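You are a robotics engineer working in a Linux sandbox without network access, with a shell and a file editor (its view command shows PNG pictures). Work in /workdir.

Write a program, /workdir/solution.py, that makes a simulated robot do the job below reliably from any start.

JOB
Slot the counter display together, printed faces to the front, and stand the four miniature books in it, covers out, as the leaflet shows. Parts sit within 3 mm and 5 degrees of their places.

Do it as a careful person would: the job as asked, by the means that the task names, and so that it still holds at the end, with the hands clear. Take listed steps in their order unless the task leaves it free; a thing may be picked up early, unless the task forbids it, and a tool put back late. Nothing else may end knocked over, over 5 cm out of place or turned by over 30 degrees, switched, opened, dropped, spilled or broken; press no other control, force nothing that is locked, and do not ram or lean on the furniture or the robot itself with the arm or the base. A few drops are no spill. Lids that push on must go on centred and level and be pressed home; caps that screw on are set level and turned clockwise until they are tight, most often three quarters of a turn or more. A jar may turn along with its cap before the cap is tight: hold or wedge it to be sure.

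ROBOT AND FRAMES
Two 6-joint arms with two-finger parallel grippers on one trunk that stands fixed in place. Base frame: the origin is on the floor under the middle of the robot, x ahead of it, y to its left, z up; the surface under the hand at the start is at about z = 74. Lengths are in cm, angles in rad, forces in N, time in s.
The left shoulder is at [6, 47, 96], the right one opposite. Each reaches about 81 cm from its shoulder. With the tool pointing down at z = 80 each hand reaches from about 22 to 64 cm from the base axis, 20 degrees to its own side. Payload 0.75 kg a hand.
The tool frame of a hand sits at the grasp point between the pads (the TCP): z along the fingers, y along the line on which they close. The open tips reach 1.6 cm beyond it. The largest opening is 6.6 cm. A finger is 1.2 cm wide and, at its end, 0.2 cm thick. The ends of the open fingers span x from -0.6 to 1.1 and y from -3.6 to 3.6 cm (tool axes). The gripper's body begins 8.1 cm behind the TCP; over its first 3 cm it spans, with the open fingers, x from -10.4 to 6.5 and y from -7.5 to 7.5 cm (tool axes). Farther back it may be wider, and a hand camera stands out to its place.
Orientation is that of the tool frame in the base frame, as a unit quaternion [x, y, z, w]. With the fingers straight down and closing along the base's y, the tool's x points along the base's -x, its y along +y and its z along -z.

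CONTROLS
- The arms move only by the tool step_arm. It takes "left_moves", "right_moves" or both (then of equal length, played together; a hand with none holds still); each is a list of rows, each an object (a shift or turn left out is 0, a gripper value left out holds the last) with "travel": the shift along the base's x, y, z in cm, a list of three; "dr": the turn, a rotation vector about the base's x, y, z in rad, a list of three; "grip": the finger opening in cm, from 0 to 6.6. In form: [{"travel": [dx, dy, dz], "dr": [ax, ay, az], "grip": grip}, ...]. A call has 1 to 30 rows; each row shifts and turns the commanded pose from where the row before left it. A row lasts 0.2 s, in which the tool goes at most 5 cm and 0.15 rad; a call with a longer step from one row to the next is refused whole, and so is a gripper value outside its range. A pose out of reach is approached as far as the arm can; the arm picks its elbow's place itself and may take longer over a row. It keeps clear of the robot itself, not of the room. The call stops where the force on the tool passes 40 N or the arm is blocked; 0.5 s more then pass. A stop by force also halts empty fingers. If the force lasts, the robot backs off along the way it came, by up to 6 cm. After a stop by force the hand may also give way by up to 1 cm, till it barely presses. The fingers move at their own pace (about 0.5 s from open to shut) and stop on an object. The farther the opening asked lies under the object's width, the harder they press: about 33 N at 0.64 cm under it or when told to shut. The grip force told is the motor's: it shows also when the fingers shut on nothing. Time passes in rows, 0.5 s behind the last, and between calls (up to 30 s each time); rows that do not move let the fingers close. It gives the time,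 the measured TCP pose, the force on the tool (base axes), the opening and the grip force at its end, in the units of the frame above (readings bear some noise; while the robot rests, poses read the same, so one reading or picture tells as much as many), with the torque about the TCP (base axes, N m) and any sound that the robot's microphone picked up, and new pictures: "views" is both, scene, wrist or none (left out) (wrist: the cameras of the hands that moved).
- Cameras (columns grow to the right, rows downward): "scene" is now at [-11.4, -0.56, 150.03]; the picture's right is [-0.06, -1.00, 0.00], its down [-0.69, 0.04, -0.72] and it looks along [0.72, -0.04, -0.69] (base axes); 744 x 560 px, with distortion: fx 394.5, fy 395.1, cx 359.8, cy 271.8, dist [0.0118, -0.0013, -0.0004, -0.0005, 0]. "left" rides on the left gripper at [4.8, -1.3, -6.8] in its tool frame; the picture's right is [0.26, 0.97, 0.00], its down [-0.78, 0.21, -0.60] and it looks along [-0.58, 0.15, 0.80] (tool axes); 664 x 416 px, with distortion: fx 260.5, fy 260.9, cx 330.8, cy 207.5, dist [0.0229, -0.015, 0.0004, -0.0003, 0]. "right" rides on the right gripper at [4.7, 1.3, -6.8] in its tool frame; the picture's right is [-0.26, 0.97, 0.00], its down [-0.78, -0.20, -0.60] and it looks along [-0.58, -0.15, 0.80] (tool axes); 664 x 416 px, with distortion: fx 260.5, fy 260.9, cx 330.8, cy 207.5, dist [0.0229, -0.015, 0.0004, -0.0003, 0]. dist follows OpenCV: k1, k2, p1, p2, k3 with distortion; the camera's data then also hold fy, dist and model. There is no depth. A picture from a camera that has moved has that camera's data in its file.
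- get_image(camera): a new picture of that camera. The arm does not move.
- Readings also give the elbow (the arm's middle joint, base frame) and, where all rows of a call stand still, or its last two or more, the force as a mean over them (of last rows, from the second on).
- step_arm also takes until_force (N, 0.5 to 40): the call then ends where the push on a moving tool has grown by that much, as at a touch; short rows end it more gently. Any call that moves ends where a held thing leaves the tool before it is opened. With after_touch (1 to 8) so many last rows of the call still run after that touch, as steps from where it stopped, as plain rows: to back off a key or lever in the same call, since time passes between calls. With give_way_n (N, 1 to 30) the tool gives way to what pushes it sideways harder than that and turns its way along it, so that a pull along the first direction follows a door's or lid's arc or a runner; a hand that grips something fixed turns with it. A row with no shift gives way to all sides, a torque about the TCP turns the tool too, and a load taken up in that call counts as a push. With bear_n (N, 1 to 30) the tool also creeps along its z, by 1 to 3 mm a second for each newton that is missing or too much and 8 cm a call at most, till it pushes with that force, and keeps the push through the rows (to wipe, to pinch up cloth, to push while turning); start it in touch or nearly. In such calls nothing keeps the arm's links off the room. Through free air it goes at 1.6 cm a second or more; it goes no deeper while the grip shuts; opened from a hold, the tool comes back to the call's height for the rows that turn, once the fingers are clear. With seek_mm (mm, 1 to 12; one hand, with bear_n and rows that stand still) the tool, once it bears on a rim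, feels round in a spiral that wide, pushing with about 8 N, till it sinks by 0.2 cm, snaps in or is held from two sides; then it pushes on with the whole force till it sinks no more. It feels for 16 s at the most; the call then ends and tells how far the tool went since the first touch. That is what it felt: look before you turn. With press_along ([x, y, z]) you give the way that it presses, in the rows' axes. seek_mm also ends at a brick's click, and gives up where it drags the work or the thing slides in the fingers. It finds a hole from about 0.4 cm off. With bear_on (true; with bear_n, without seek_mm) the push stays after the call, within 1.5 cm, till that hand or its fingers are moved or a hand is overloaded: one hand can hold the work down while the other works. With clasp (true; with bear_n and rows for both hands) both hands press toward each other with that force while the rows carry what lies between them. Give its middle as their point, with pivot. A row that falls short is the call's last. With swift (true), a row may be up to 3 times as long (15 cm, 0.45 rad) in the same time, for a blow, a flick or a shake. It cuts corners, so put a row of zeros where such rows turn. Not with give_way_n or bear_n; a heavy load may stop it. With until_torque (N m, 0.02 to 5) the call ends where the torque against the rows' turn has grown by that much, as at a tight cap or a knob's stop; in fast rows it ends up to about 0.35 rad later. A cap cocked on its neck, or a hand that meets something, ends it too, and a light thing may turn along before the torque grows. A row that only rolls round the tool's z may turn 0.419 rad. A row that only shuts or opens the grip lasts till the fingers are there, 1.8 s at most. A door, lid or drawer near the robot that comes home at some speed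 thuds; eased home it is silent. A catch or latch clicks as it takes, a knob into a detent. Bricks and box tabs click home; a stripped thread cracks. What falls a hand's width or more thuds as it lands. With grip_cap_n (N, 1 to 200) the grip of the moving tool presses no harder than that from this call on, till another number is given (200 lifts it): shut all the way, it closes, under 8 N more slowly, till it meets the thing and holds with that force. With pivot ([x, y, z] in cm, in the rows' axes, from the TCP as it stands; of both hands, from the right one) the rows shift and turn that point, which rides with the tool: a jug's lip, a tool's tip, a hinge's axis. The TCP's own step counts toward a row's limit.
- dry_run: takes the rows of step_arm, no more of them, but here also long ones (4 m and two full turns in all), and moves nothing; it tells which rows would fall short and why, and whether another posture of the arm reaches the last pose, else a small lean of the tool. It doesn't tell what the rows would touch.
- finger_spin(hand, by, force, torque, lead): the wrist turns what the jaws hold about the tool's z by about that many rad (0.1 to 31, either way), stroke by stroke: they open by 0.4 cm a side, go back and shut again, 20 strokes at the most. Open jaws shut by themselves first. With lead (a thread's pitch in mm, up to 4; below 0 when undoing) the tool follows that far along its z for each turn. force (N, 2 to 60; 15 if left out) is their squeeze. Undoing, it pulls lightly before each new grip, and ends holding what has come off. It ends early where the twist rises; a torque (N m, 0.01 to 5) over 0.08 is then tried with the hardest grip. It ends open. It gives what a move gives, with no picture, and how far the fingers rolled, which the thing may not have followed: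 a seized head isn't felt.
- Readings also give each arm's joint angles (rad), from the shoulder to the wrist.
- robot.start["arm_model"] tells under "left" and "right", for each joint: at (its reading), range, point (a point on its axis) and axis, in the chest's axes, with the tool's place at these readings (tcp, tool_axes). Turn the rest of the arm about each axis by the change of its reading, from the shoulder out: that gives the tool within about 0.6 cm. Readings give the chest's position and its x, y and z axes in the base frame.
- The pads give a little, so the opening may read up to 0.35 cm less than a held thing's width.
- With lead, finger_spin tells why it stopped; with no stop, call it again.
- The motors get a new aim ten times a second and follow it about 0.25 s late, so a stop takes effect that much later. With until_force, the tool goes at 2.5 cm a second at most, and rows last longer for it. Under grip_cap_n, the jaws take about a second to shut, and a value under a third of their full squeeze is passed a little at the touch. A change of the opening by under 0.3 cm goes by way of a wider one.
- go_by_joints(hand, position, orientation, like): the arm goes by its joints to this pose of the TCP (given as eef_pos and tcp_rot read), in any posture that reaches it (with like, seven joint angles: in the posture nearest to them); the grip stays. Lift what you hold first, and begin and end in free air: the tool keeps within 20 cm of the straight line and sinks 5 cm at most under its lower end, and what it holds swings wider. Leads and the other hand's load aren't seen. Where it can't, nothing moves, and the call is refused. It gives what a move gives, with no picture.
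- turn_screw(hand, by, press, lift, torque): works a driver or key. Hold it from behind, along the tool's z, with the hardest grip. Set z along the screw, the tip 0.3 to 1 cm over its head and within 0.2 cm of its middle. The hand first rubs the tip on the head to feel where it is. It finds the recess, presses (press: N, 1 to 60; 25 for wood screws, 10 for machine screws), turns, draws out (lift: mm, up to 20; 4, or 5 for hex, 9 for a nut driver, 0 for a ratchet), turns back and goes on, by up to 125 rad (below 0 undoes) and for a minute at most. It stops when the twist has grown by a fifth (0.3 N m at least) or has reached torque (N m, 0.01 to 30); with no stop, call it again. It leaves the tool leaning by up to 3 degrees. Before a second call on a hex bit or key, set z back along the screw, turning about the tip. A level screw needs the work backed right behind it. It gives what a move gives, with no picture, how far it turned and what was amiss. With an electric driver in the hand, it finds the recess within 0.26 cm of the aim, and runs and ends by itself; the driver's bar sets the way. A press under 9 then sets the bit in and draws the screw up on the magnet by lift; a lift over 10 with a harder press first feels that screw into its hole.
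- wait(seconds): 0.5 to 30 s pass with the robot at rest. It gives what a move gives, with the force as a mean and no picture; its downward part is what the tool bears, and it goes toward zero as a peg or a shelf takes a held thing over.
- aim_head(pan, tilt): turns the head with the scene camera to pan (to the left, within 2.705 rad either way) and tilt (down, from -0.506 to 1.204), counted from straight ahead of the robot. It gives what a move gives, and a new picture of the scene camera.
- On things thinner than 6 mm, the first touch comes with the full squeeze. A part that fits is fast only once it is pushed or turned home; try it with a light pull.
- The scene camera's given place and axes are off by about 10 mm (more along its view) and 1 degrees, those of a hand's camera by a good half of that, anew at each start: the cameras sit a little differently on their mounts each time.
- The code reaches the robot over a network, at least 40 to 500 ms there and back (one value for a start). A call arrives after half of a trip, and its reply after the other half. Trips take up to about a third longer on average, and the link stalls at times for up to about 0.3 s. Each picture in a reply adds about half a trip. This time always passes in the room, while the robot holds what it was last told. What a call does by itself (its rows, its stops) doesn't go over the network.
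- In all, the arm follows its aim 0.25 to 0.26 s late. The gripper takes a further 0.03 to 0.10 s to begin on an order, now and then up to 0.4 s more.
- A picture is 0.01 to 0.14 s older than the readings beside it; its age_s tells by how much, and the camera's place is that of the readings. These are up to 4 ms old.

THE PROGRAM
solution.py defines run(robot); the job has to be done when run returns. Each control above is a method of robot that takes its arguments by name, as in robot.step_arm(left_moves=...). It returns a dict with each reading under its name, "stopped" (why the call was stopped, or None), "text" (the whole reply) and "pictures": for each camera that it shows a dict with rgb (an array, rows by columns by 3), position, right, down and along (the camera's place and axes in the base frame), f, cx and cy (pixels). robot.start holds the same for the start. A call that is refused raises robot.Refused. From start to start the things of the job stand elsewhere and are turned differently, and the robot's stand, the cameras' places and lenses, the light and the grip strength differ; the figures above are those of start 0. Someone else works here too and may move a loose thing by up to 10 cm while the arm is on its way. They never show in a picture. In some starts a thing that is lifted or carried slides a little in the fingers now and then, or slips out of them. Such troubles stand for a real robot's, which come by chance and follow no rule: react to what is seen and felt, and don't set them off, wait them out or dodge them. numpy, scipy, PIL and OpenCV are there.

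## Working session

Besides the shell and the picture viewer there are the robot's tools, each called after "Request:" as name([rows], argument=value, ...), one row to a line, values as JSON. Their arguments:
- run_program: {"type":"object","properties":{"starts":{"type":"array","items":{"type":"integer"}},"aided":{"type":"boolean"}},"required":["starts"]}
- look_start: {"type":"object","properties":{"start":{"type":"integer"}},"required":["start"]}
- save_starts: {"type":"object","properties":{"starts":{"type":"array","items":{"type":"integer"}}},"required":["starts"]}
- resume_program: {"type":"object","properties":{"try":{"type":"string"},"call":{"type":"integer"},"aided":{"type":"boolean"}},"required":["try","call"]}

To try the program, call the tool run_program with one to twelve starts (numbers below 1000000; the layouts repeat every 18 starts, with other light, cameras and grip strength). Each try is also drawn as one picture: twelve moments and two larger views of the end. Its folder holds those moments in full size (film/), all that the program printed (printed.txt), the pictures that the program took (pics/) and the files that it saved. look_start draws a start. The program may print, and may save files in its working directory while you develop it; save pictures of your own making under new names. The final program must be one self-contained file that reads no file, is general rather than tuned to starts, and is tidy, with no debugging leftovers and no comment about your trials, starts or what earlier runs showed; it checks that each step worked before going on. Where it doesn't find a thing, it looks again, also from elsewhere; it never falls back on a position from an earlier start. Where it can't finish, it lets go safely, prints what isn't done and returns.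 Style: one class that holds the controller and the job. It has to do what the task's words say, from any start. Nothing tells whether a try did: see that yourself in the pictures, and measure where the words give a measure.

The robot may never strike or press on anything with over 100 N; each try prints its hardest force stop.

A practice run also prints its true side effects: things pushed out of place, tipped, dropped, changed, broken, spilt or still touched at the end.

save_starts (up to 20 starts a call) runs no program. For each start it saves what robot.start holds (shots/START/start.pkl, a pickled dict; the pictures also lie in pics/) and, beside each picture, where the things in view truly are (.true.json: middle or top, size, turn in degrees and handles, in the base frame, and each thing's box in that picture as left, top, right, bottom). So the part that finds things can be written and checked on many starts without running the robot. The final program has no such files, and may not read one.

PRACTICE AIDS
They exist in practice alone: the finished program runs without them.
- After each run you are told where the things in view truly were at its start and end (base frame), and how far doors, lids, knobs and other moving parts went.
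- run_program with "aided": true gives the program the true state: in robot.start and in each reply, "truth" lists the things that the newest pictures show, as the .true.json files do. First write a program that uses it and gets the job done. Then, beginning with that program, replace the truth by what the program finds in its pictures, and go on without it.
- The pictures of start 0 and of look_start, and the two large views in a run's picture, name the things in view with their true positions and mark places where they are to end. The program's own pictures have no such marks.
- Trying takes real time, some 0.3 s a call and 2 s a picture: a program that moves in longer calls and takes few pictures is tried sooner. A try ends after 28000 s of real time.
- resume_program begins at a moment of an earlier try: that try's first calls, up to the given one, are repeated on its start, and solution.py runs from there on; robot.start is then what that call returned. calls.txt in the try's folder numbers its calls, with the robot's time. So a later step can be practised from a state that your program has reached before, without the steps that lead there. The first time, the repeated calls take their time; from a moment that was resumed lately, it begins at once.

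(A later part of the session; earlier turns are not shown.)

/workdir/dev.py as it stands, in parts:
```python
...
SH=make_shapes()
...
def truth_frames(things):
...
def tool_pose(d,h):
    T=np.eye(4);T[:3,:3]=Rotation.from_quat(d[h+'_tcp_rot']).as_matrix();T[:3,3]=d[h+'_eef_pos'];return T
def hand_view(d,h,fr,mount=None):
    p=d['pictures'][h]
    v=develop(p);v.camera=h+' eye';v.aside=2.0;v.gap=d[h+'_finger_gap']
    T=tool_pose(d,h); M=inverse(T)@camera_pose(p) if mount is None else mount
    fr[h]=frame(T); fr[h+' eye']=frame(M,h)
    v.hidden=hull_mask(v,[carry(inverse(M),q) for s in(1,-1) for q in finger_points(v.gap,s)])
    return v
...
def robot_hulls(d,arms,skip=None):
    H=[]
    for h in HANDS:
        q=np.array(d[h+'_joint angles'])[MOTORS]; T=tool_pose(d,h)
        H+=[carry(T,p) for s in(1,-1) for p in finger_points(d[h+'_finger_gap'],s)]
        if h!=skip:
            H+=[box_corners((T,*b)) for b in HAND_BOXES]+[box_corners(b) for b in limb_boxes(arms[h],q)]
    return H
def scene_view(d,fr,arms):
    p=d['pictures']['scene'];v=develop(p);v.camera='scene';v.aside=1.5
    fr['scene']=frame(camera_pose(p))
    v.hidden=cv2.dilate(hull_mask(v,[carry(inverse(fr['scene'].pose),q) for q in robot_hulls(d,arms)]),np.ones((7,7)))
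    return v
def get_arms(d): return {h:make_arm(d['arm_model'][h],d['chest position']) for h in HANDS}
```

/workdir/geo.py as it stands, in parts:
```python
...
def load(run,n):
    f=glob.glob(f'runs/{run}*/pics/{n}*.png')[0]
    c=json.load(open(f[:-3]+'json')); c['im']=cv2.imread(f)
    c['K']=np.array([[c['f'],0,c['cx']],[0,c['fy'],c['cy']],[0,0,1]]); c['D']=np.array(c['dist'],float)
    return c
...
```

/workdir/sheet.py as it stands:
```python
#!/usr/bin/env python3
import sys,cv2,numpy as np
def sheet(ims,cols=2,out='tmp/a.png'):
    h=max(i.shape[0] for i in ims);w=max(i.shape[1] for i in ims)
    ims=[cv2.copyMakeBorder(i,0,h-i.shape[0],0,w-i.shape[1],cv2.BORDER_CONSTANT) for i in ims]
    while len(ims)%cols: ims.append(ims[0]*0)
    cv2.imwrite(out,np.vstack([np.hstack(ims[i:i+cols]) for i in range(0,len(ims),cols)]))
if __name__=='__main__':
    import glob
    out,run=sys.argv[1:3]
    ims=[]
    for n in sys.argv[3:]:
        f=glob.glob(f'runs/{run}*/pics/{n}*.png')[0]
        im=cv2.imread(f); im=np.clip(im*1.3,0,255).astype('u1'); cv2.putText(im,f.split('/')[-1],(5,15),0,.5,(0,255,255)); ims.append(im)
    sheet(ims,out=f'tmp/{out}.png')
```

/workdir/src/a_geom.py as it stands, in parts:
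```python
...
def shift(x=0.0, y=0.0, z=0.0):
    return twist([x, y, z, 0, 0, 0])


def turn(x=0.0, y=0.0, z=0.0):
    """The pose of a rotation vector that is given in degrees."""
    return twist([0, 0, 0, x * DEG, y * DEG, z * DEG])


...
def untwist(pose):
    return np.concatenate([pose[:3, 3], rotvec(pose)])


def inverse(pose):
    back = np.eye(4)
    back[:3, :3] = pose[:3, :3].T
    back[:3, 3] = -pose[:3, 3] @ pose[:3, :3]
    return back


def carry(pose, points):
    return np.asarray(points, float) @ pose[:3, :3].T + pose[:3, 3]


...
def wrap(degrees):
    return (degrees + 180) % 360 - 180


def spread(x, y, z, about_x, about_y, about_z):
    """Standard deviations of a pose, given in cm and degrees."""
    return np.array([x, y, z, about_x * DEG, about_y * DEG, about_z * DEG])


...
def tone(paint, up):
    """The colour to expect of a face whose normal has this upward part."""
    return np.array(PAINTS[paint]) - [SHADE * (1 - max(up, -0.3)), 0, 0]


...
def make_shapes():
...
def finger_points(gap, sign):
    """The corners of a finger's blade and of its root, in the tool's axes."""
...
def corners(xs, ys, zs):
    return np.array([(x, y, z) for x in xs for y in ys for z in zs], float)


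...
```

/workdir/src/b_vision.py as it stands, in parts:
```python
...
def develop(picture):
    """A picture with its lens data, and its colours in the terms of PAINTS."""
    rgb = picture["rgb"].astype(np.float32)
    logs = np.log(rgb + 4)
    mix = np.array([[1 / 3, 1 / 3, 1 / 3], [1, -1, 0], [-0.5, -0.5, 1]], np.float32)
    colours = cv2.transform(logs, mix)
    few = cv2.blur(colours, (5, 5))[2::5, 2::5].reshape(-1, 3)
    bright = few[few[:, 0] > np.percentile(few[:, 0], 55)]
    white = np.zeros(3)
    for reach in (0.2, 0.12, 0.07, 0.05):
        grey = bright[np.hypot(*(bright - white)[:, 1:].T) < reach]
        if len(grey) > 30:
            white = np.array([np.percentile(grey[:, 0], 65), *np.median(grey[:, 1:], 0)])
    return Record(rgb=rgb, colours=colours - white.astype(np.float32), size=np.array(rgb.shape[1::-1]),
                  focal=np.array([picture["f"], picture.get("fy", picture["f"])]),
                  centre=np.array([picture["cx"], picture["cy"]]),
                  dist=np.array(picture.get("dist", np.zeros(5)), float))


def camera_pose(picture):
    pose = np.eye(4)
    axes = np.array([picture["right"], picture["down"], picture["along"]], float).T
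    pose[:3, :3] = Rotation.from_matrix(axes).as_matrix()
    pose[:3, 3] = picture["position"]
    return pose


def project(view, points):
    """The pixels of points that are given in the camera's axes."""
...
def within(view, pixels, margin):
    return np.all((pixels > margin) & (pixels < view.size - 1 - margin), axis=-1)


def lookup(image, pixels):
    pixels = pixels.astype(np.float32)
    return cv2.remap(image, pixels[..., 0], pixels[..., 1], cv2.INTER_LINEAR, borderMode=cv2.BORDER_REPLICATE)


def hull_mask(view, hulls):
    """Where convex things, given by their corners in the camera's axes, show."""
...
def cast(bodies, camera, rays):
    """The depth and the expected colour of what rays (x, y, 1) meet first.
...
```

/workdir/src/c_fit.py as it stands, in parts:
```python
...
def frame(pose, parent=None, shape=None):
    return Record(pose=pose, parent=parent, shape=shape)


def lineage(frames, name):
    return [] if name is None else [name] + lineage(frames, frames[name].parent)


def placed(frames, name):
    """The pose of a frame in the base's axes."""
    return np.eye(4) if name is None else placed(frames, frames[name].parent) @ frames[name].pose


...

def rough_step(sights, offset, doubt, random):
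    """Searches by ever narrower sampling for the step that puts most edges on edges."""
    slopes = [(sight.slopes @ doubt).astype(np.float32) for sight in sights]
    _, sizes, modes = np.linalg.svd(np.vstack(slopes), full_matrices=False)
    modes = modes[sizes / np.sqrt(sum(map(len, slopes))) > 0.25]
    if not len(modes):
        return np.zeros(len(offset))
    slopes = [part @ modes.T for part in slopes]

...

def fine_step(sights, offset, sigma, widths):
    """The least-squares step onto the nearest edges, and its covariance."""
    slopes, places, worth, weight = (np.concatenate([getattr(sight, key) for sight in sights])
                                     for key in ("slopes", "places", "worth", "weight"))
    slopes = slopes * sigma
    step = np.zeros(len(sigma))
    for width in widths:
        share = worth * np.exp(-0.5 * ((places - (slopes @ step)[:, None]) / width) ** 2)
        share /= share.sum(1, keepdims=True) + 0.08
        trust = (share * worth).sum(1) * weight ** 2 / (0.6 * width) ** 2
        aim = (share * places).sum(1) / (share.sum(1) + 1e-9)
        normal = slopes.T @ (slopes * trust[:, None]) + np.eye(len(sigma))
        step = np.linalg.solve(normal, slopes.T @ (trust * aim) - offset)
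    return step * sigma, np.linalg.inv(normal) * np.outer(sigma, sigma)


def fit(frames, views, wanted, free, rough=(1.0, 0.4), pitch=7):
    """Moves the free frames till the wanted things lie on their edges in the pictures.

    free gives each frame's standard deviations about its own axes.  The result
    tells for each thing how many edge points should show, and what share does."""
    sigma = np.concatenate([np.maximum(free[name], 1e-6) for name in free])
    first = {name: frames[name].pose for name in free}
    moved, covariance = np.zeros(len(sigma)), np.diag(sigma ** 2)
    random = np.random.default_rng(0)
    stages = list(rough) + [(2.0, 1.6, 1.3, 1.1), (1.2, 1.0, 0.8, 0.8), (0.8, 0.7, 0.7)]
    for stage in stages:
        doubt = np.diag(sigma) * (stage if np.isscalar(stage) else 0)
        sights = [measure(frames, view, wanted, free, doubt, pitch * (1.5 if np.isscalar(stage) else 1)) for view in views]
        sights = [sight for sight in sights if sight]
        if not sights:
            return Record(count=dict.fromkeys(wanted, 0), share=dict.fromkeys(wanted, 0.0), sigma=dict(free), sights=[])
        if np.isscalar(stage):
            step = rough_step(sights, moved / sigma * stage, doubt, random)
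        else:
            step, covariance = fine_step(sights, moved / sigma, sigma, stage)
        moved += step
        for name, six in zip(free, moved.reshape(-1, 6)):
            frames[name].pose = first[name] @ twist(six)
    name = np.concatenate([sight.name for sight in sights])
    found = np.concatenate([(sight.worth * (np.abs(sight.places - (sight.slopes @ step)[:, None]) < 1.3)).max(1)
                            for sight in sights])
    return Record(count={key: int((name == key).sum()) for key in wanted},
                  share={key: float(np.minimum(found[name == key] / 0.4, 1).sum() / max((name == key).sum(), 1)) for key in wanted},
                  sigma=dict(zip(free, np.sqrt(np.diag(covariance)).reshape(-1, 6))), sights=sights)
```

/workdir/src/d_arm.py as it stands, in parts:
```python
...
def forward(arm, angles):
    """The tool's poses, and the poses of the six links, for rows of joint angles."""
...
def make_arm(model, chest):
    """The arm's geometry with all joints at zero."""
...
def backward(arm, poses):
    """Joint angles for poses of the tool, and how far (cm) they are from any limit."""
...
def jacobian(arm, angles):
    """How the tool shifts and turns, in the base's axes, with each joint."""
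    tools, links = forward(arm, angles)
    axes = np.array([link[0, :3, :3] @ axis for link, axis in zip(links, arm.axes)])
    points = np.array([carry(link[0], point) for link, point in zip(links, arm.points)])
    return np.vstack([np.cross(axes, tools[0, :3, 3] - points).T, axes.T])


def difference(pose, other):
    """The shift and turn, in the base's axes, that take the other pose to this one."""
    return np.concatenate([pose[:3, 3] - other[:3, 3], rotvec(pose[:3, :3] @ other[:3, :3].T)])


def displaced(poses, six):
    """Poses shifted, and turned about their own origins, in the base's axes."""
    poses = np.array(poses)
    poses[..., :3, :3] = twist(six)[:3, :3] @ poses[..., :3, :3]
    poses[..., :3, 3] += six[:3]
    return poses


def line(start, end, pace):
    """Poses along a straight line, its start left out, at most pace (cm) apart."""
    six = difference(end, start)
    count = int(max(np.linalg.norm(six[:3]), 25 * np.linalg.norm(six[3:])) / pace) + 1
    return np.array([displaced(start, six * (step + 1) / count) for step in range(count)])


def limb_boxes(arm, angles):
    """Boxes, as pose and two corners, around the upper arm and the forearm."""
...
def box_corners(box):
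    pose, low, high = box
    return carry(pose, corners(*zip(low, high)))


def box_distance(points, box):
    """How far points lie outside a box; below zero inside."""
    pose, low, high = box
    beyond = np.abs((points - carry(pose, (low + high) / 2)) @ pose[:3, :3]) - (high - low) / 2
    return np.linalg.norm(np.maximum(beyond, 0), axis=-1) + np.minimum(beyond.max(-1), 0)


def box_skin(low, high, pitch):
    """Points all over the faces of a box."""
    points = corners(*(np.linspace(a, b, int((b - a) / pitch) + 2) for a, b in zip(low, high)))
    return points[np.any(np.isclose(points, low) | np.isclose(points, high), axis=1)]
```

```bash
cd /workdir && cat > src/e_search.py <<'EOF'


# ---------------------------------------------------------------- searching

def likeness(colours, want):
    """From 0 to 1, how well colours go with an expected one."""
    slack = 0.035 + 0.22 * np.hypot(want[1], want[2])
    return np.exp(-0.5 * (((colours - want) / [0.5, slack, slack]) ** 2).sum(-1))


def paint_map(view, paint, up):
    """For each pixel, what speaks for or against a face with this paint."""
    if (paint, up) not in view.maps:
        alike = likeness(view.colours, np.array(paint) - [SHADE * (1 - up), 0, 0])
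        bare = np.exp(-0.5 * (view.colours[..., 1:] ** 2).sum(2) / 0.035 ** 2)
        worth = 0.35 if paint == PAINTS["pages"] else 1.0
        score = worth * np.minimum(1.5 * alike, 1) - (1 - alike) * (0.2 + 0.8 * bare)
        view.maps[paint, up] = np.pad(np.where(view.hidden, 0, score), 1).astype(np.float32)
    return view.maps[paint, up]


def skin(pieces, count):
    """Points spread over shapes at their poses, with their normals and paints."""
    quads = np.vstack([carry(pose, shape.quads) for shape, pose in pieces])
    normals = np.vstack([shape.normals @ pose[:3, :3].T for shape, pose in pieces])
    paints = np.vstack([shape.paints for shape, _ in pieces])
    areas = np.concatenate([shape.areas for shape, _ in pieces])
    face = np.searchsorted(np.cumsum(areas), (np.arange(count) + 0.5) / count * areas.sum())
    u, v = (np.outer([0.7549, 0.5698], np.arange(count)) % 1)[..., None]
    a, b, c, d = quads[face].transpose(1, 0, 2)
    return (a + u * (b - a)) * (1 - v) + (d + u * (c - d)) * v, normals[face], paints[face]


def colour_match(view, camera, surface, stance, spots):
    """How well a picture shows a surface's colours, in this stance, at each of the spots."""
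    points, normals, paints = surface
    normals, back = normals @ stance[:3, :3].T, inverse(camera)
    kinds, kind = np.unique(np.c_[paints, normals[:, 2] > 0.6], axis=0, return_inverse=True)
    total = np.zeros(len(spots))
    for number, (*paint, up) in enumerate(kinds):
        chosen = (kind.ravel() == number) & (normals[:, 2] > -0.6)
        seen = (carry(back, spots)[:, None] + carry(stance, points[chosen]) @ camera[:3, :3]).astype(np.float32)
        weight = -np.einsum("spi,pi->sp", seen, normals[chosen] @ camera[:3, :3]) / np.linalg.norm(seen, axis=2)
        pixels = seen[..., :2] / np.maximum(seen[..., 2:], 0.1) * view.focal + view.centre + 1.5
        column, row = np.clip(pixels, 0, view.size + 1).astype(int).transpose(2, 0, 1)
        total += (paint_map(view, tuple(paint), up)[row, column] * np.maximum(weight, 0)).sum(1)
    return 4 * total / len(points)


def search(frames, views, pieces, stances, xs, ys, height):
    """The best few places for a group of shapes, as matches and poses.

    Each of the stances is tried all over the ranges of x and y, raised by what
    the function height gives for the ground there."""
    surface = skin(pieces, 240 * min(len(pieces), 2))
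    shape = pieces[0][0]
    pitch = min(1.2, np.sort(shape.high - shape.low)[1] / 8)

    def matches(spots, stances):
        spots[:, 2] = height(spots)
        return np.array([sum(colour_match(view, placed(frames, view.camera), surface, stance, spots) for view in views)
                         for stance in stances]) / len(views)

    spots = corners(np.arange(*xs, 3 * pitch), np.arange(*ys, 3 * pitch), [0])
    spots = spots[np.argsort(-matches(spots, stances[::max(1, len(stances) // 4)]).max(0))[:16]]
    spots = (spots[:, None] + corners([-pitch, 0, pitch], [-pitch, 0, pitch], [0])).reshape(-1, 3)
    match = matches(spots, stances)
    best = []
    for stance, spot in zip(*np.unravel_index(np.argsort(-match, axis=None)[:400], match.shape)):
        pose = shift(*spots[spot]) @ stances[stance]
        box = carry(pose, corners(*zip(shape.low, shape.high)))
        if len(best) < 4 and all(np.linalg.norm(box[:, None] - other, axis=2).min(1).max() > 2 * pitch for *_, other in best):
            best.append((match[stance, spot], pose, box))
    return [entry[:2] for entry in best]


def facing_vote(frames, view, name):
    """Above zero where a thing's marks show it as it is, below where it is half a turn off."""
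    camera = placed(frames, view.camera)
    bodies = {key: (part.shape, inverse(camera) @ placed(frames, key)) for key, part in frames.items() if part.shape}
    spots, normal, *paints = frames[name].shape.marks
    vote = 0.0
    for sign, pose in ((1, bodies[name][1]), (-1, bodies[name][1] @ turn(z=180))):
        points = carry(pose, spots)
        pixels = project(view, points)
        open_by = -(pose[:3, :3] @ normal) @ points.T / (points ** 2).sum(1) * view.focal[0]
        shown = (within(view, pixels, 3) & (points[:, 2] > 2) & (open_by > 1.2)
                 & (lookup(view.hidden, pixels[:, None])[:, 0] == 0))
        if shown.any():
            points, pixels = points[shown], pixels[shown]
            clear = cast(bodies.values(), camera, points / points[:, 2:])[0] > points[:, 2] - 0.1
            colours = lookup(view.colours, pixels[:, None])[:, 0]
            first, second = (np.linalg.norm((colours - tone(paint, 0)) * [LIGHT, 1, 1], axis=1) for paint in paints)
            leaning = (second - first) / (first + second)
            vote += sign * (leaning * clear * np.minimum(open_by[shown] / 3, 2)).sum() / len(spots)
    return vote
EOF
sed -i 's/dist=np.array(picture.get("dist", np.zeros(5)), float))/dist=np.array(picture.get("dist", np.zeros(5)), float), maps={})/' src/b_vision.py
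cat > t14.py <<'EOF'
from dev import *
R={}
for s in range(18):
    tr=truth_frames(json.load(open(f'shots/{s}/pics/000_scene.true.json'))['things'])
    for n,h in(('left side','side holder'),('right side','side holder'),('lip','cross holder'),('header','cross holder'),('middle','cross holder'),('back','cross holder')):
        R.setdefault(n,[]).append(untwist(inverse(tr[h].pose)@tr[n].pose)/[1,1,1,DEG,DEG,DEG])
for n in R: print(n,np.mean(R[n],0),np.std(R[n],0))
EOF
python3 t14.py
cat > t13.py <<'EOF'
from dev import *
for s in range(18):
    d=pickle.load(open(f'shots/{s}/start.pkl','rb'));arms=get_arms(d)
    tr=truth_frames(json.load(open(f'shots/{s}/pics/000_scene.true.json'))['things'])
    fr={};v=scene_view(d,fr,arms);cam=fr['scene'].pose;o=[];t=time.time()
    ct=dict(tr,scene=frame(cam));fit(ct,[v],list(tr),{'scene':spread(1,1,1.5,1,1,1)});cam=fr['scene'].pose=ct['scene'].pose
    for n in('side holder','cross holder','plinth','step')+BOOKS:
        yaws=np.arange(-130,-49,5) if 'holder' in n else np.arange(0,180,10) if n not in BOOKS else np.arange(0,360,15)
        ys=(0,50) if n=='side holder' else (-60,-5) if n=='cross holder' else (-55,50)
        kids={'side holder':['left side','right side'],'cross holder':['lip','header','middle','back']}.get(n,[])
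        c=search(fr,[v],[(SH[k],inverse(tr[n].pose)@tr[k].pose) for k in [n]+kids],np.array([turn(z=a) for a in yaws]),(24,66),ys,lambda p:tr[n].pose[2,3])
        e=untwist(inverse(tr[n].pose)@c[0][1]);a=wrap(2*e[5]/DEG)/2
        vote=facing_vote(ct,v,n) if SH[n].marks else 0
        o.append('%s %.2f %.1f %.0f'%(n[:3],c[0][0],np.linalg.norm(e[:2]),a)+(' v%.1f'%vote if SH[n].marks else ''))
    print(s,'%.1fs'%(time.time()-t),'|'.join(o))
EOF
python3 t13.py
```

```text
left side [-3.14  5.98  0.8   0.    0.   90.  ] [0.06 0.05 0.   0.   0.   0.  ]
right side [ 3.87  5.99  0.8   0.    0.   90.  ] [0.07 0.05 0.   0.   0.   0.  ]
lip [  0.02 -12.98   0.8    0.     0.     0.  ] [0.08 0.05 0.   0.   0.   0.  ]
header [0.01 0.51 0.8  0.   0.   0.  ] [0.04 0.01 0.   0.   0.   0.  ]
middle [0.   6.79 0.8  0.   0.   0.  ] [0.06 0.05 0.   0.   0.   0.  ]
back [ 0.02 12.58  0.8   0.    0.    0.  ] [0.08 0.03 0.   0.   0.   0.  ]
0 4.9s sid 0.20 0.5 5|cro 0.33 0.7 2|pli 0.74 1.2 -12 v0.0|ste 0.78 0.5 -1|red 0.49 0.0 5 v0.0|gre 0.43 0.5 4 v0.1|yel 0.33 62.4 -25 v0.4|blu 0.41 0.2 -10 v0.0
1 5.2s sid 0.27 0.8 6|cro 0.19 0.4 5|pli 0.75 0.6 5 v0.7|ste 0.98 0.5 0|red 0.45 0.4 6 v0.0|gre 0.35 0.6 6 v0.3|yel 0.36 59.9 -39 v0.4|blu 0.35 0.3 -9 v0.2
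2 4.8s sid 0.24 0.6 6|cro 0.35 0.8 0|pli 0.86 0.5 -3 v0.7|ste 0.96 0.2 -2|red 0.29 0.2 -8 v-0.0|gre 0.42 0.3 6 v-0.0|yel 0.39 0.4 4 v0.0|blu 0.38 0.1 1 v0.0
3 4.5s sid 0.25 0.5 3|cro 0.45 0.9 2|pli 0.80 0.6 4 v0.0|ste 0.90 0.5 -4|red 0.51 0.6 19 v0.0|gre 0.38 0.1 -12 v0.0|yel 0.35 0.7 18 v0.0|blu 0.36 0.7 18 v0.0
4 4.0s sid 0.13 2.0 -5|cro 0.48 0.4 2|pli 0.68 0.7 -3 v0.0|ste 0.95 0.4 1|red 0.34 1.4 25 v0.0|gre 0.37 0.6 10 v0.1|yel 0.33 58.5 -5 v0.0|blu 0.35 1.0 -8 v0.1
5 4.3s sid 0.45 0.3 -1|cro 0.49 0.5 3|pli 0.87 0.5 -2 v0.0|ste 0.71 0.4 4|red 0.48 0.3 -1 v0.0|gre 0.44 0.5 3 v0.0|yel 0.34 0.6 -1 v0.0|blu 0.39 0.1 -1 v0.0
6 4.2s sid 0.43 0.4 0|cro 0.52 0.7 -1|pli 0.72 0.3 1 v0.1|ste 0.99 0.3 1|red 0.22 0.6 -10 v0.0|gre 0.36 0.4 5 v0.3|yel 0.34 0.4 5 v0.3|blu 0.33 0.9 -0 v0.0
7 4.7s sid 0.46 0.5 3|cro 0.49 0.6 0|pli 0.85 0.2 4 v0.1|ste 0.99 0.1 4|red 0.48 0.1 3 v0.0|gre 0.33 0.4 3 v0.0|yel 0.35 0.5 3 v0.0|blu 0.30 0.9 18 v0.0
8 4.2s sid 0.17 0.4 2|cro 0.18 0.4 0|pli 0.81 0.2 -3 v0.2|ste 0.83 0.3 2|red 0.29 0.4 12 v0.0|gre 0.31 0.5 -3 v0.3|yel 0.30 0.6 -3 v0.3|blu 0.19 0.3 -14 v0.2
9 4.7s sid 0.46 0.7 5|cro 0.24 0.6 0|pli 0.80 0.9 2 v0.0|ste 0.78 0.3 5|red 0.49 0.1 5 v0.0|gre 0.39 0.5 5 v0.3|yel 0.37 0.3 5 v0.3|blu 0.35 0.2 -10 v0.0
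10 4.5s sid 0.34 1.2 -1|cro 0.26 0.5 3|pli 0.82 0.7 -1 v-0.0|ste 0.71 0.7 1|red 0.38 0.4 9 v0.0|gre 0.25 0.4 3 v0.4|yel 0.30 63.8 -49 v0.0|blu 0.37 1.6 24 v0.0
11 4.3s sid 0.30 0.5 1|cro 0.10 1.0 3|pli 0.79 0.6 -3 v0.0|ste 0.33 0.5 3|red 0.40 0.2 11 v0.0|gre 0.46 0.3 -4 v0.0|yel 0.41 0.4 11 v0.0|blu 0.40 0.6 11 v0.0
12 4.8s sid 0.29 0.8 -2|cro 0.21 0.4 0|pli 0.88 0.5 0 v0.0|ste 0.86 0.6 2|red 0.43 0.2 -2 v0.0|gre 0.51 0.2 9 v0.0|yel 0.38 0.3 -2 v0.0|blu 0.36 0.1 -2 v0.0
13 5.0s sid 0.40 0.2 -1|cro 0.39 0.2 6|pli 0.84 0.9 -3 v0.0|ste 0.68 0.2 -2|red 0.40 0.3 9 v0.0|gre 0.38 0.2 9 v0.0|yel 0.34 0.1 -6 v0.0|blu 0.36 0.5 -6 v0.0
14 4.5s sid 0.22 0.6 -2|cro 0.15 0.6 3|pli 0.86 0.4 -1 v0.0|ste 0.92 0.3 -3|red 0.37 0.3 8 v0.0|gre 0.44 0.3 8 v0.0|yel 0.38 0.5 -7 v0.0|blu 0.37 0.3 8 v0.0
15 4.9s sid 0.42 0.1 -1|cro 0.36 0.7 4|pli 0.94 0.4 -3 v0.6|ste 0.93 0.6 4|red 0.14 0.1 -4 v0.7|gre 0.39 0.4 4 v0.3|yel 0.36 0.0 4 v0.4|blu 0.35 0.9 19 v0.0
16 5.2s sid 0.25 0.2 2|cro 0.36 0.5 -3|pli 0.86 0.3 3 v0.1|ste 1.00 0.4 0|red 0.41 0.1 2 v0.0|gre 0.36 0.3 2 v0.0|yel 0.51 0.6 20 v0.0|blu 0.33 0.3 -13 v0.0
17 4.4s sid 0.38 0.2 -1|cro 0.43 0.5 0|pli 0.79 0.5 2 v0.1|ste 0.94 0.2 3|red 0.41 0.2 9 v0.0|gre 0.43 0.2 -6 v-0.0|yel 0.39 0.3 9 v0.0|blu 0.40 0.2 -6 v0.0
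```

```bash
cd /workdir && python3 - <<'EOF'
s=open('src/c_fit.py').read()
a=s.index('def rough_step('); b=s.index('def fine_step(')
s=s[:a]+'''def rough_step(sights, step, offset, doubt, random):
    """Adds to a step, within doubt, what puts most edge points on edges, by ever narrower sampling."""
    rows = [np.abs(sight.slopes @ doubt).max(1) > 0.1 for sight in sights]
    parts = [(sight.slopes[chosen], sight.score[chosen].astype(np.float32), sight.weight[chosen], sight.steps)
             for sight, chosen in zip(sights, rows) if chosen.any()]
    if not parts:
        return step
    _, sizes, modes = np.linalg.svd(np.vstack([part[0] for part in parts]) @ doubt, full_matrices=False)
    modes = modes[sizes / np.sqrt(sum(map(np.sum, rows))) > 0.25]
    if not len(modes):
        return step
    doubt = doubt @ modes.T

    def merit(draws, root):
        total = -0.5 * ((draws + offset @ modes.T) ** 2).sum(1)
        for slopes, score, weight, steps in parts:
            stride = steps[1] - steps[0]
            blur = np.clip(0.3 * np.median(np.linalg.norm(slopes @ doubt @ root, axis=1)), 0.7, 5) / stride
            wide = cv2.GaussianBlur(cv2.dilate(score, np.ones((1, 2 * int(blur) + 1))), (6 * int(blur) + 3, 1), blur)
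            columns = ((slopes @ doubt @ draws.T + (slopes @ step - steps[0])[:, None]) / stride).astype(np.float32)
            lines = np.repeat(np.arange(len(score), dtype=np.float32)[:, None], len(draws), 1)
            total += weight @ cv2.remap(wide, columns, lines, cv2.INTER_LINEAR)
        return total

    ends = [np.zeros(len(modes))]
    for width in (1.4, 0.9, 0.4):
        mean, root = ends[0], np.eye(len(modes)) * width
        for _ in range(3 + len(modes)):
            draws = mean + random.standard_normal((40 + 50 * len(modes), len(modes))) @ root.T
            draws[0] = mean
            best = draws[np.argsort(-merit(draws, root))[:6 + 3 * len(modes)]]
            mean = best[:len(best) // 2].mean(0)
            root = np.linalg.cholesky(0.8 * np.cov(best.T).reshape(len(modes), -1) + 0.2 * root @ root.T)
        ends.append(mean)
    return step + doubt @ ends[np.argmax(merit(np.array(ends), 0 * root))]


'''+s[b:]
s=s.replace('''            step = rough_step(sights, moved / sigma * stage, doubt, random)
''','''            step = np.zeros(len(sigma))
            for own in np.arange(len(sigma)).reshape(-1, 6):
                step = rough_step(sights, step, (moved / sigma)[own] * stage, doubt[:, own], random)
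''')
open('src/c_fit.py','w').write(s)
EOF
cat > src/f_plan.py <<'EOF'


# ---------------------------------------------------------------- the display

DOWN = turn(y=180)
TIP = 1.73
SIDES = ("left side", "right side")
CROSSES = ("back", "middle", "lip")
CARDS = SIDES + CROSSES + ("header",)
HOLDERS = ("side holder", "cross holder")
ORDER = SIDES + ("step",) + CROSSES + ("header",) + BOOKS

# Where the cards wait, in their holder's axes.
RACKS = {
    "left side": ("side holder", shift(3.5, 6, BOARD) @ turn(z=90)),
    "right side": ("side holder", shift(-3.5, 6, BOARD) @ turn(z=90)),
    "lip": ("cross holder", shift(0, -13, BOARD)),
    "header": ("cross holder", shift(0, 0.5, BOARD)),
    "middle": ("cross holder", shift(0, 6.8, BOARD)),
    "back": ("cross holder", shift(0, 12.2, BOARD)),
}

# Where the leaflet puts each part, in the plinth's axes.
SEATS = {
    "left side": shift(-7.5, 0, 0.6) @ turn(z=90), "right side": shift(7.5, 0, 0.6) @ turn(z=90),
    "step": shift(0, 1.5, 2), "back": shift(0, 3.8, 2), "middle": shift(0, -0.8, 2), "lip": shift(0, -4.55, 2),
    "header": shift(0, 3.8, 17),
    "red": shift(-3.6, 1.5, 8), "green": shift(3.6, 1.5, 8),
    "yellow": shift(-3.6, -2.67, 2), "blue": shift(3.6, -2.67, 2),
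}

# How high over its seat each part first meets another one.
ENTRIES = {"left side": 1.4, "right side": 1.4, "step": 13.4, "back": 14.0, "middle": 7.95, "lip": 3.6,
           "header": 2.0, "red": 2.8, "green": 2.8, "yellow": 3.6, "blue": 3.6}

# How far poses may be off before a picture is looked at.
HAND_DOUBT = spread(0.25, 0.25, 0.25, 0.6, 0.6, 0.6)
STAND_DOUBT = spread(0.35, 0.35, 0.01, 0.03, 0.03, 1.3)
SMALL_DOUBT = spread(0.4, 0.4, 0.02, 0.1, 0.1, 4)
RACK_DOUBT = spread(0.3, 0.06, 0.02, 2.5, 0.1, 0.5)
SEAT_DOUBT = spread(0.08, 0.03, 0.05, 1.5, 0.2, 0.2)
HOLD_DOUBT = spread(0.25, 0.05, 0.25, 1.5, 2.5, 1.5)


def pinch(tip, tilt, flip, lean=0.0, across=0.0):
    """The tool's pose on a part, with the fingertips at tip.

    The fingers close along the part's y, turned by across about z.  tilt takes
    the hand to the side in the fingers' plane, and lean takes it out of that plane."""
    return shift(*tip) @ turn(z=across) @ turn(x=lean) @ turn(y=tilt) @ DOWN @ turn(z=180 * flip) @ shift(z=-TIP)


def grasps(name, shape):
    """The ways to hold a part, each with a cost."""
    top = shape.high[2]
    ways = []
    for flip in (0, 1):
        if name in SIDES:
            ways += [(abs(tilt) / 25 + flip / 2, pinch((3.2 - tilt / 80, 0, 11.2), tilt, flip)) for tilt in range(-50, 11, 10)]
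        elif name in BOOKS:
            ways += [(abs(tilt - 35) / 20 + flip / 4, pinch((0, 0.1, top - 1.5), tilt, flip, across=-90)) for tilt in (25, 35, 45, 55)]
        elif name == "step":
            ways += [(abs(tilt) / 25 + abs(x) / 3, pinch((x, 0, top - 1.7), tilt, flip, across=across))
                     for tilt in (0, 12, 24) for x in (0, -2) for across in (0, 180)]
        else:
            ways += [(tilt / 30 + x / 3 + lean / 3 + flip / 4, pinch((x, 0, top - min(2.2, top - 2)), tilt, flip, lean))
                     for tilt in range(0, 61, 15) for x in (0, 3) for lean in (0, 5)]
    return ways


def finger_skin(gap):
    """Points along the fingers' edges, in the tool's axes."""
    points = []
    for sign in (1, -1):
        blade, root = finger_points(gap, sign)
        share = np.linspace(0, 1, 7)[:, None, None]
        points += [(blade[:4] * (1 - share) + blade[[4, 6, 5, 7]] * share).reshape(-1, 3), root]
    return np.vstack(points)


HAND_SKIN = np.vstack([box_skin(low, high, 2.2) for low, high in HAND_BOXES])


def clearance(poses, points, boxes):
    """For each pose, how near points that ride on it come to the boxes or the table."""
    poses = np.reshape(poses, (-1, 4, 4))
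    spots = (points @ poses[:, :3, :3].transpose(0, 2, 1) + poses[:, None, :3, 3]).astype(np.float32)
    middles = spots.mean(1)
    radius = np.linalg.norm(spots[0] - middles[0], axis=1).max()
    least = np.minimum(spots[..., 2].min(1) - TABLE_Z, 6.0)
    for box in boxes:
        near = box_distance(middles, box) < radius + least
        if near.any():
            least[near] = np.minimum(least[near], box_distance(spots[near], box).min(1))
    return least


def joint_line(arm, start, end, pace):
    """Joint angles along a straight line in joint space, eased at both ends, its start left out."""
    poses = forward(arm, np.linspace(start, end, 7))[0]
    steps = np.abs([difference(b, a) for a, b in zip(poses, poses[1:])])
    length = 6 * max(np.linalg.norm(steps[:, :3], axis=1).max(), 28 * np.linalg.norm(steps[:, 3:], axis=1).max())
    count = int(max(length, 20 * np.abs(end - start).max()) / pace) + 3
    speeds = np.minimum(np.minimum(np.arange(count), np.arange(count)[::-1]) * 0.4 + 0.3, 1)
    return start + np.outer(np.cumsum(speeds) / speeds.sum(), end - start)
EOF
cat > src/g_core.py <<'EOF'


# ---------------------------------------------------------------- the robot at work

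# Half of the span in which friction holds each joint, and each joint's usual sag (rad).
PLAY = np.array([3.5, 8.5, 7.0, 2.5, 2.8, 3.0]) / 1000
SAG = np.array([0, -12, -6, 0, 0, 0]) / 1000
OPEN = 6.6
PLATFORM = (np.eye(4), np.array([-40, -70, 0]), np.array([16, 70, 79]))


class Assembler:
    """Drives the two arms and does the job.  A step that fails raises RuntimeError."""

    def __init__(self, robot):
        self.robot = robot
        self.shapes = make_shapes()
        self.frames, self.hands, self.lenses = {}, {}, {}
        self.votes = dict.fromkeys(("plinth",) + BOOKS, 0.0)
        self.done = []
        start = robot.start
        for name in HANDS:
            angles = np.array(start[name + "_joint angles"])[MOTORS]
            self.hands[name] = Record(
                name=name, eye=name + " eye", hold=name + " hold", side=1 if name == "left" else -1,
                arm=make_arm(start["arm_model"][name], start["chest position"]), held=None,
                aim=angles + SAG, sag=SAG.copy(), offsets=np.zeros(9), rest=np.zeros(6),
                doubt=np.diag(np.append(np.array([0.7, 0.8, 0.9, 1.4, 1.6, 1.8]) * DEG, [0.2] * 3) ** 2))
            read = shift(*start[name + "_eef_pos"])
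            read[:3, :3] = Rotation.from_quat(start[name + "_tcp_rot"]).as_matrix()
            self.frames[name] = frame(read)
            self.frames[name + " eye"] = frame(inverse(read) @ camera_pose(start["pictures"][name]), name)
            self.frames[name + " hold"] = frame(np.eye(4), name)
        self.note(start)

    # ------------------------------------------------------------ where the hands are

    def other(self, hand):
        return self.hands["right" if hand.name == "left" else "left"]

    def note(self, reply):
        """Takes over the readings of a reply."""
        for hand in self.hands.values():
            hand.angles = np.array(reply[hand.name + "_joint angles"])[MOTORS]
            hand.gap = reply[hand.name + "_finger_gap"]
            self.frames[hand.name].pose = self.tool_at(hand, hand.angles)[0]
        return reply

    def pose(self, name):
        return placed(self.frames, name)

    def tool_at(self, hand, angles):
        """Where the tool truly is when the joints read these angles."""
        return displaced(forward(hand.arm, angles + hand.offsets[:6])[0], hand.rest + np.append(hand.offsets[6:], [0] * 3))

    def angles_for(self, hand, poses):
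        angles, room = backward(hand.arm, displaced(poses, -hand.rest - np.append(hand.offsets[6:], [0] * 3)))
        return angles - hand.offsets[:6], room

    def learn_offsets(self, hand, sigma):
        """Explains the tool's pose, as a picture gave it, by offsets of the joints and the shoulder."""
        seen, hand.rest = self.frames[hand.name].pose, np.zeros(6)
        slopes = np.c_[jacobian(hand.arm, hand.angles), np.eye(6, 3)]
        noise = np.diag(spread(0.15, 0.15, 0.15, 0.35, 0.35, 0.35) ** 2 + np.repeat(sigma.reshape(2, 3).max(1), 3) ** 2)
        gain = hand.doubt @ slopes.T @ np.linalg.inv(slopes @ hand.doubt @ slopes.T + noise)
        hand.offsets = hand.offsets + gain @ difference(seen, self.tool_at(hand, hand.angles)[0])
        hand.doubt = 1.03 * (hand.doubt - gain @ slopes @ hand.doubt)
        hand.rest = difference(seen, self.tool_at(hand, hand.angles)[0])

    # ------------------------------------------------------------ moving

    def play(self, hand, path, gap=None, free=True):
        """Takes the joints through these angles, aiming past them by their friction and sag.

        In free air, the sag is learnt anew from where the joints come to rest."""
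        before = hand.angles
        slack = np.clip(hand.aim - before - hand.sag, -PLAY, PLAY)
        aims = [hand.aim]
        for step, angles in zip(np.diff([before, *path], axis=0), path):
            slack = np.clip(slack + step * PLAY / 0.001, -PLAY, PLAY)
            aims.append(angles + hand.sag + slack)
        self.send(hand, aims, gap)
        if free:
            lag = hand.aim - hand.angles
            slid = (np.abs(slack) > 0.99 * PLAY) & (np.abs(hand.angles - before) > 0.002)
            hand.sag = np.clip(np.where(slid, (hand.sag + lag - slack) / 2, hand.sag), lag - PLAY, lag + PLAY)

    def send(self, hand, aims, gap=None):
        poses = forward(hand.arm, aims)[0]
        rows = []
        for six in map(difference, poses[1:], poses):
            count = int(max(np.linalg.norm(six[:3]) / 4.8, np.linalg.norm(six[3:]) / 0.145)) + 1
            row = {"travel": (six[:3] / count).tolist(), "dr": (six[3:] / count).tolist()}
            rows += [row if gap is None else dict(row, grip=gap)] * count
        hand.aim = aims[-1]
        for first in range(0, len(rows), 30):
            reply = self.note(self.robot.step_arm(**{hand.name + "_moves": rows[first:first + 30]}))
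            if reply["stopped"] or any("out of reach" in key for key in reply):
                hand.aim = hand.angles + hand.sag
            if reply["stopped"]:
                raise RuntimeError(f"the {hand.name} arm was stopped: {reply['stopped']}")

    def set_gap(self, hand, gap):
        self.note(self.robot.step_arm(**{hand.name + "_moves": [{"grip": gap}]}))

    def relax(self, hand):
        """Lets the arm press no more on what it touches."""
        self.send(hand, [hand.aim, hand.angles + hand.sag])

    def follow(self, hand, poses, gap=None, free=True):
        angles, room = self.angles_for(hand, poses)
        if room.min() < -0.1 or np.abs(np.diff([hand.angles, *angles], axis=0)).max() > 1.0:
            raise RuntimeError(f"the {hand.name} hand cannot reach")
        self.play(hand, angles, gap, free)

    def slide(self, hand, pose, pace=1.0, gap=None, free=True):
        """Moves the tool along a straight line, by pace (cm) a row, and ends gently."""
        poses = line(self.pose(hand.name), pose, pace)
        last = poses[-2] if len(poses) > 1 else self.pose(hand.name)
        self.follow(hand, [*poses[:-1], displaced(last, 0.7 * difference(pose, last)), pose], gap, free)

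    def miss(self, hand, pose, points, axes):
        """How far points of the tool are from where they would be at this pose, along these axes."""
        return np.abs((carry(self.pose(hand.name), points) - carry(pose, points)) @ axes[:3, :3]).max(0)

    def settle(self, hand, pose, slack, points=((0, 0, TIP),), axes=None, tries=8):
        """Corrects the arm till points of the tool are within slack of where they belong."""
        for _ in range(tries):
            if np.all(self.miss(hand, pose, points, pose if axes is None else axes) <= slack):
                return True
            self.slide(hand, pose, 0.5)
        return False

    # ------------------------------------------------------------ planning

    def boxes(self, names):
        return [(self.pose(name), low, high) for name in names for low, high in self.frames[name].shape.boxes]

    def things(self, *but):
        """The names of what stands about, apart from what is held."""
        held = [hand.held for hand in self.hands.values()]
        return [name for name, part in self.frames.items() if part.shape and name not in held + list(but)]

    def arm_boxes(self, hand, angles=None):
        angles = hand.angles if angles is None else angles
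        tool, wide = self.tool_at(hand, angles)[0], hand.gap / 2
        fingers = [((-1.7, -wide - 1.5, -2.5), (1.7, wide + 1.5, TIP)), ((-2.7, -wide - 3, -8.1), (3, wide + 3, -2.5))]
        boxes = [(tool, *np.array(box)) for box in [*HAND_BOXES, *fingers]] + limb_boxes(hand.arm, angles)
        if hand.held:
            part = tool @ inverse(self.pose(hand.name)) @ self.pose(hand.held)
            boxes.append((part, self.shapes[hand.held].low, self.shapes[hand.held].high))
        return boxes

    def room_along(self, hand, angles, boxes):
        """How near the hand, its load and its forearm come to the boxes at each row of angles."""
        points = [HAND_SKIN, finger_skin(hand.gap)]
        if hand.held:
            points.append(carry(inverse(self.pose(hand.name)) @ self.pose(hand.held), self.shapes[hand.held].rim))
        forearm = np.linspace(hand.arm.points[2], hand.arm.points[4], 8)
        return np.minimum(clearance(self.tool_at(hand, angles), np.vstack(points), boxes),
                          clearance(forward(hand.arm, angles)[1][2], forearm, boxes) - 3.5)

    def route(self, hand, goal):
        """A path of joint angles to the goal that keeps clear of everything, or None."""
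        boxes = self.boxes(self.things()) + self.arm_boxes(self.other(hand)) + [PLATFORM]
        ends = np.array([hand.angles, goal])
        tight = self.room_along(hand, ends, boxes)
        spots = self.tool_at(hand, ends)[:, :3, 3]
        if tight[1] < 0.2:
            return None
        known = {}

        def leg(start, end):
            key = start.tobytes() + end.tobytes()
            if key not in known:
                angles = joint_line(hand.arm, start, end, 1.5)
                away = np.linalg.norm(self.tool_at(hand, angles)[:, None, :3, 3] - spots, axis=2)
                need = np.minimum((tight - 0.25 + 0.25 * away).min(1), 2.4)
                known[key] = np.all(self.room_along(hand, angles, boxes) >= need)
            return known[key]

        def around(angles):
            tool = self.tool_at(hand, angles)[0]
            home = np.append(hand.arm.points[1, :2] - tool[:2, 3], 0)
            home /= np.linalg.norm(home)
            moves = [np.array([0, 0, up]) + home * back for up, back in
                     ((4, 0), (9, 0), (15, 0), (5, 4), (10, 5), (15, 7), (20, 12), (8, 12), (25, 18))]
            moves += [-tool[:3, 2] * back for back in (5, 11)]
            angles, room = self.angles_for(hand, [shift(*move) @ tool for move in moves])
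            return [[]] + [[row] for row in angles[room > 0.5]]

        ways = [[ends[0], *a, *middle, *b, goal] for a in around(ends[0]) for b in around(goal)
                for middle in ([], [np.array([0.3, -0.35, 1.5, 0, 1.5, (ends[0, 5] + goal[5]) / 2])])]
        ways.sort(key=lambda way: np.linalg.norm(np.diff(way, axis=0) * [4, 4, 3, 1, 1.5, 1], axis=1).sum() + 0.1 * len(way))
        for way in ways:
            legs = list(zip(way, way[1:]))
            if all(leg(*pair) for pair in [legs[0], legs[-1]] + legs[1:-1]):
                return np.vstack([joint_line(hand.arm, *pair, 2.4 if hand.held else 3.6) for pair in legs])
        return None

    def travel(self, hand, pose, gap=None, make_room=True):
        """Takes the tool to a pose through free air.  The other hand gives way if it has to."""
        angles, room = self.angles_for(hand, pose)
        if room[0] < 0:
            raise RuntimeError(f"the {hand.name} hand cannot reach")
        path = self.route(hand, angles[0])
        if path is None and make_room and not self.other(hand).held:
            self.park(self.other(hand), False)
            path = self.route(hand, angles[0])
        if path is None:
            raise RuntimeError(f"the {hand.name} hand finds no free way")
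        self.play(hand, path, gap)

    def park(self, hand, make_room=True):
        """Takes a hand out to the side, from where it looks at the table's middle."""
        pose = shift(29, 42 * hand.side, 102) @ turn(z=-45 * hand.side) @ turn(y=-14) @ DOWN
        if np.abs(difference(pose, self.pose(hand.name))[:3]).max() > 2:
            self.travel(hand, pose, OPEN, make_room)

    # ------------------------------------------------------------ looking

    def mask(self, view, camera, own=None, tools=None):
        """Marks where the robot hides things in a view."""
        hulls = []
        for hand in self.hands.values():
            tool, angles = (tools or {}).get(hand.name, (self.pose(hand.name), hand.angles))
            hulls += [carry(tool, part) for sign in (1, -1) for part in finger_points(hand.gap, sign)]
            if hand.name != own:
                hulls += [box_corners(box) for box in [(tool, *box) for box in HAND_BOXES] + limb_boxes(hand.arm, angles)]
        view.hidden = cv2.dilate(hull_mask(view, [carry(inverse(camera), hull) for hull in hulls]), np.ones((7, 7)))

    def look(self, *cameras):
        views = []
        for camera in cameras:
            picture = self.note(self.robot.get_image(camera=camera))["pictures"][camera]
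            view = develop(picture)
            if camera == "scene":
                view.camera, view.aside = camera, 1.5
                self.frames.setdefault(camera, frame(camera_pose(picture)))
            else:
                view.camera, view.aside, view.gap = camera + " eye", 2.0, self.hands[camera].gap
            self.mask(view, self.pose(view.camera), camera)
            self.lenses[camera] = Record(size=view.size, focal=view.focal, centre=view.centre, dist=view.dist)
            views.append(view)
        return views

    def doubt(self, name):
        """How far a thing may be from where it was last seen."""
        parent = self.frames[name].parent
        if name in CARDS and parent:
            return RACK_DOUBT if parent in HOLDERS else SEAT_DOUBT
        return STAND_DOUBT if name in HOLDERS + ("plinth",) else SMALL_DOUBT

    def refit(self, views, names, scale=1.0, cameras=1.0, doubts=None):
        """Fits the hands that took the views, and these things, to the pictures.

        Where the first of the things is not borne out, nothing is changed."""
        free = {}
        for view in views:
            if view.camera == "scene":
                free["scene"] = HAND_DOUBT * cameras / 2
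            else:
                free[self.frames[view.camera].parent] = HAND_DOUBT * np.repeat([min(cameras, 1.4), cameras], 3)
        for name in sorted(names, key=lambda name: len(lineage(self.frames, name))):
            holder = self.frames[name].parent
            if holder and holder.endswith("hold"):
                free[holder] = HOLD_DOUBT * scale
            else:
                free[name] = self.doubt(name) * (1 if name in CARDS else scale)
        free.update(doubts or {})
        before = {name: self.frames[name].pose for name in free}
        result = fit(self.frames, views, list(names), free)
        result.shown = lambda name: result.count[name] >= 10 and result.share[name] >= 0.5
        if not result.shown(names[0]):
            for name, pose in before.items():
                self.frames[name].pose = pose
            return result
        for name in free:
            if name in HANDS:
                self.learn_offsets(self.hands[name], result.sigma[name])
        for name in names:
            if name in self.votes and result.shown(name) and name not in self.done:
                self.votes[name] += sum(facing_vote(self.frames, view, name) for view in views)
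                if self.votes[name] < 0:
                    self.frames[name].pose = self.frames[name].pose @ turn(z=180)
                    self.votes[name] *= -1
        return result

    def group(self, name):
        """A thing and all that stands in it."""
        return [name] + [other for other, part in self.frames.items() if part.parent == name]

    def ground(self, spots, *but):
        """The height of the table, or of a holder's board, at these spots."""
        heights = np.full(len(spots), TABLE_Z)
        for holder in HOLDERS:
            if holder in self.frames and holder not in but:
                inside = np.abs(carry(inverse(self.pose(holder)), spots))[:, :2] < self.shapes[holder].high[:2]
                heights[inside.all(1)] += BOARD
        return heights

    def find(self, name, views, xs=(24, 68), ys=(-60, 52)):
        """Searches the views for a thing that stands upright, and tells whether it is there."""
        self.frames.setdefault(name, frame(np.eye(4), None, self.shapes[name]))
        for card, (holder, pose) in RACKS.items():
            if holder == name:
                self.frames.setdefault(card, frame(pose, holder, self.shapes[card]))
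        group = self.group(name)
        pieces = [(self.shapes[part], inverse(self.pose(name)) @ self.pose(part)) for part in group]
        yaws = np.arange(-130, -49, 5) if name in HOLDERS else np.arange(0, 180 if len(group) == 1 and name not in BOOKS else 360, 12)
        found = search(self.frames, views, pieces, np.array([turn(z=yaw) for yaw in yaws]), xs, ys,
                       lambda spots: self.ground(spots, name))
        boxes = self.boxes([other for other in self.things(*group) if other in RACKS])
        first, best = {part: self.frames[part].pose for part in group}, (0.55, None)
        for match, pose in found:
            if match < 0.6 * found[0][0] or clearance(shift(z=0.5) @ pose, self.shapes[name].rim, boxes)[0] < 0:
                continue
            self.frames[name].pose = pose
            free = {part: self.doubt(part) * (2.5 if part == name else 1) for part in group}
            free[name][2:5] = 0
            result = fit(self.frames, views, group, free)
            merit = result.share[name] + 0.5 * match
            if result.count[name] >= 8 and merit > best[0]:
                best = merit, {part: self.frames[part].pose for part in group}
            for part in group:
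                self.frames[part].pose = first[part]
        for part, pose in (best[1] or {}).items():
            self.frames[part].pose = pose
        if name in self.votes and len(group) == 1:
            self.votes[name] = 0.0
        return best[1] is not None

    def watch(self, hand, points, azimuth, elevation=38, distance=23, busy=()):
        """Takes a hand to where its camera sees these points, as nearly as may be from the given side.

        busy are joint angles that the other arm is going to pass through."""
        other, lens = self.other(hand), self.lenses[hand.name]
        eye, middle = self.frames[hand.eye].pose, np.mean(points, 0)
        sight = eye[:3, :3] @ [0, -0.16, 0.987]
        ways = [(abs(swing) / 22 + abs(rise) / 12 + more / 5 + abs(bank) / 25,
                 turn(z=azimuth + 180 + swing) @ turn(y=elevation + rise - 90) @ turn(z=bank), distance + more)
                for swing in range(-100, 101, 20) for rise in (-12, 0, 12, 24) for more in (0, 4, 9, 15) for bank in (-30, 0, 30)]
        ways.sort(key=lambda way: way[0])
        upright = np.eye(4)
        upright[:3, :3] = Rotation.align_vectors([[0, 0, -1], [0, 1, 0]], [sight, [0, 1, 0]], [100, 1])[0].as_matrix()
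        poses = np.array([shift(*middle) @ facing @ upright @ shift(*(-eye[:3, 3] - sight * far)) for _, facing, far in ways])
        angles, room = self.angles_for(hand, poses)
        fixed = self.boxes(self.things()) + [PLATFORM]
        moving = [box for row in [other.angles, *busy] for box in self.arm_boxes(other, row)] if len(busy) else []
        chosen = np.flatnonzero(room > 1.5)[:160]
        chosen = chosen[np.minimum(self.room_along(hand, angles[chosen], fixed) + 0.5, self.room_along(hand, angles[chosen], moving)) > 3]
        costs = []
        for number in chosen[:30]:
            camera = poses[number] @ eye
            self.mask(lens, camera, hand.name, {hand.name: (poses[number], angles[number])})
            seen = carry(inverse(camera), points)
            bodies = [(self.frames[name].shape, inverse(camera) @ self.pose(name)) for name in self.things()]
            pixels = project(lens, seen)
            shown = (within(lens, pixels, 12) & (lookup(lens.hidden, pixels[:, None])[:, 0] == 0)
                     & (cast(bodies, camera, seen / seen[:, 2:])[0] > seen[:, 2] - 1))
            costs.append(ways[number][0] + 7 * (1 - shown.mean()))
        if not costs:
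            raise RuntimeError(f"the {hand.name} hand finds no place to look from")
        best = poses[chosen[np.argmin(costs)]]
        if np.abs(difference(best, self.pose(hand.name)) * [1, 1, 1, 20, 20, 20]).max() > 2:
            self.travel(hand, best, OPEN)

    # ------------------------------------------------------------ taking stock

    def survey(self):
        """Finds everything, and how the cameras truly sit."""
        self.note(self.robot.aim_head(pan=0.0, tilt=0.85))
        for hand in self.hands.values():
            here = self.pose(hand.name)
            self.slide(hand, shift(-2, 3 * hand.side, max(0, 102 - here[2, 3])) @ here, 2, OPEN)
        for hand in self.hands.values():
            self.park(hand)
        scene, *views = self.look("scene", *HANDS)
        for hand, view in zip(self.hands.values(), views):
            result = fit(self.frames, [view], [hand.name], {hand.eye: spread(0.5, 0.5, 0.5, 0.45, 0.45, 0.45)}, (1, 0.4, 0.15))
            if result.share[hand.name] < 0.6:
                raise RuntimeError(f"the {hand.name} camera does not show its fingers")
            self.mask(view, self.pose(hand.eye), hand.name)
        large = HOLDERS + ("plinth",)
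        for name in large:
            if not self.find(name, [scene]):
                raise RuntimeError(f"the {name} is not to be seen")
        everything = list(large + CARDS)
        self.refit([scene], everything, 2, 7)
        for view in views:
            tool = self.frames[view.camera].parent
            fit(self.frames, [view], everything, {tool: spread(1, 1, 0.5, 2, 2, 2)})
        for name in large:
            self.frames[name].pose = self.frames[name].pose
        self.anchor([scene, *views], everything)
        for name in ("step",) + BOOKS:
            if not self.find(name, [scene, *views]):
                raise RuntimeError(f"the {name} is not to be seen")
        self.refit([scene, *views], everything + ["step", *BOOKS])
EOF
```

```text
(no output)
```

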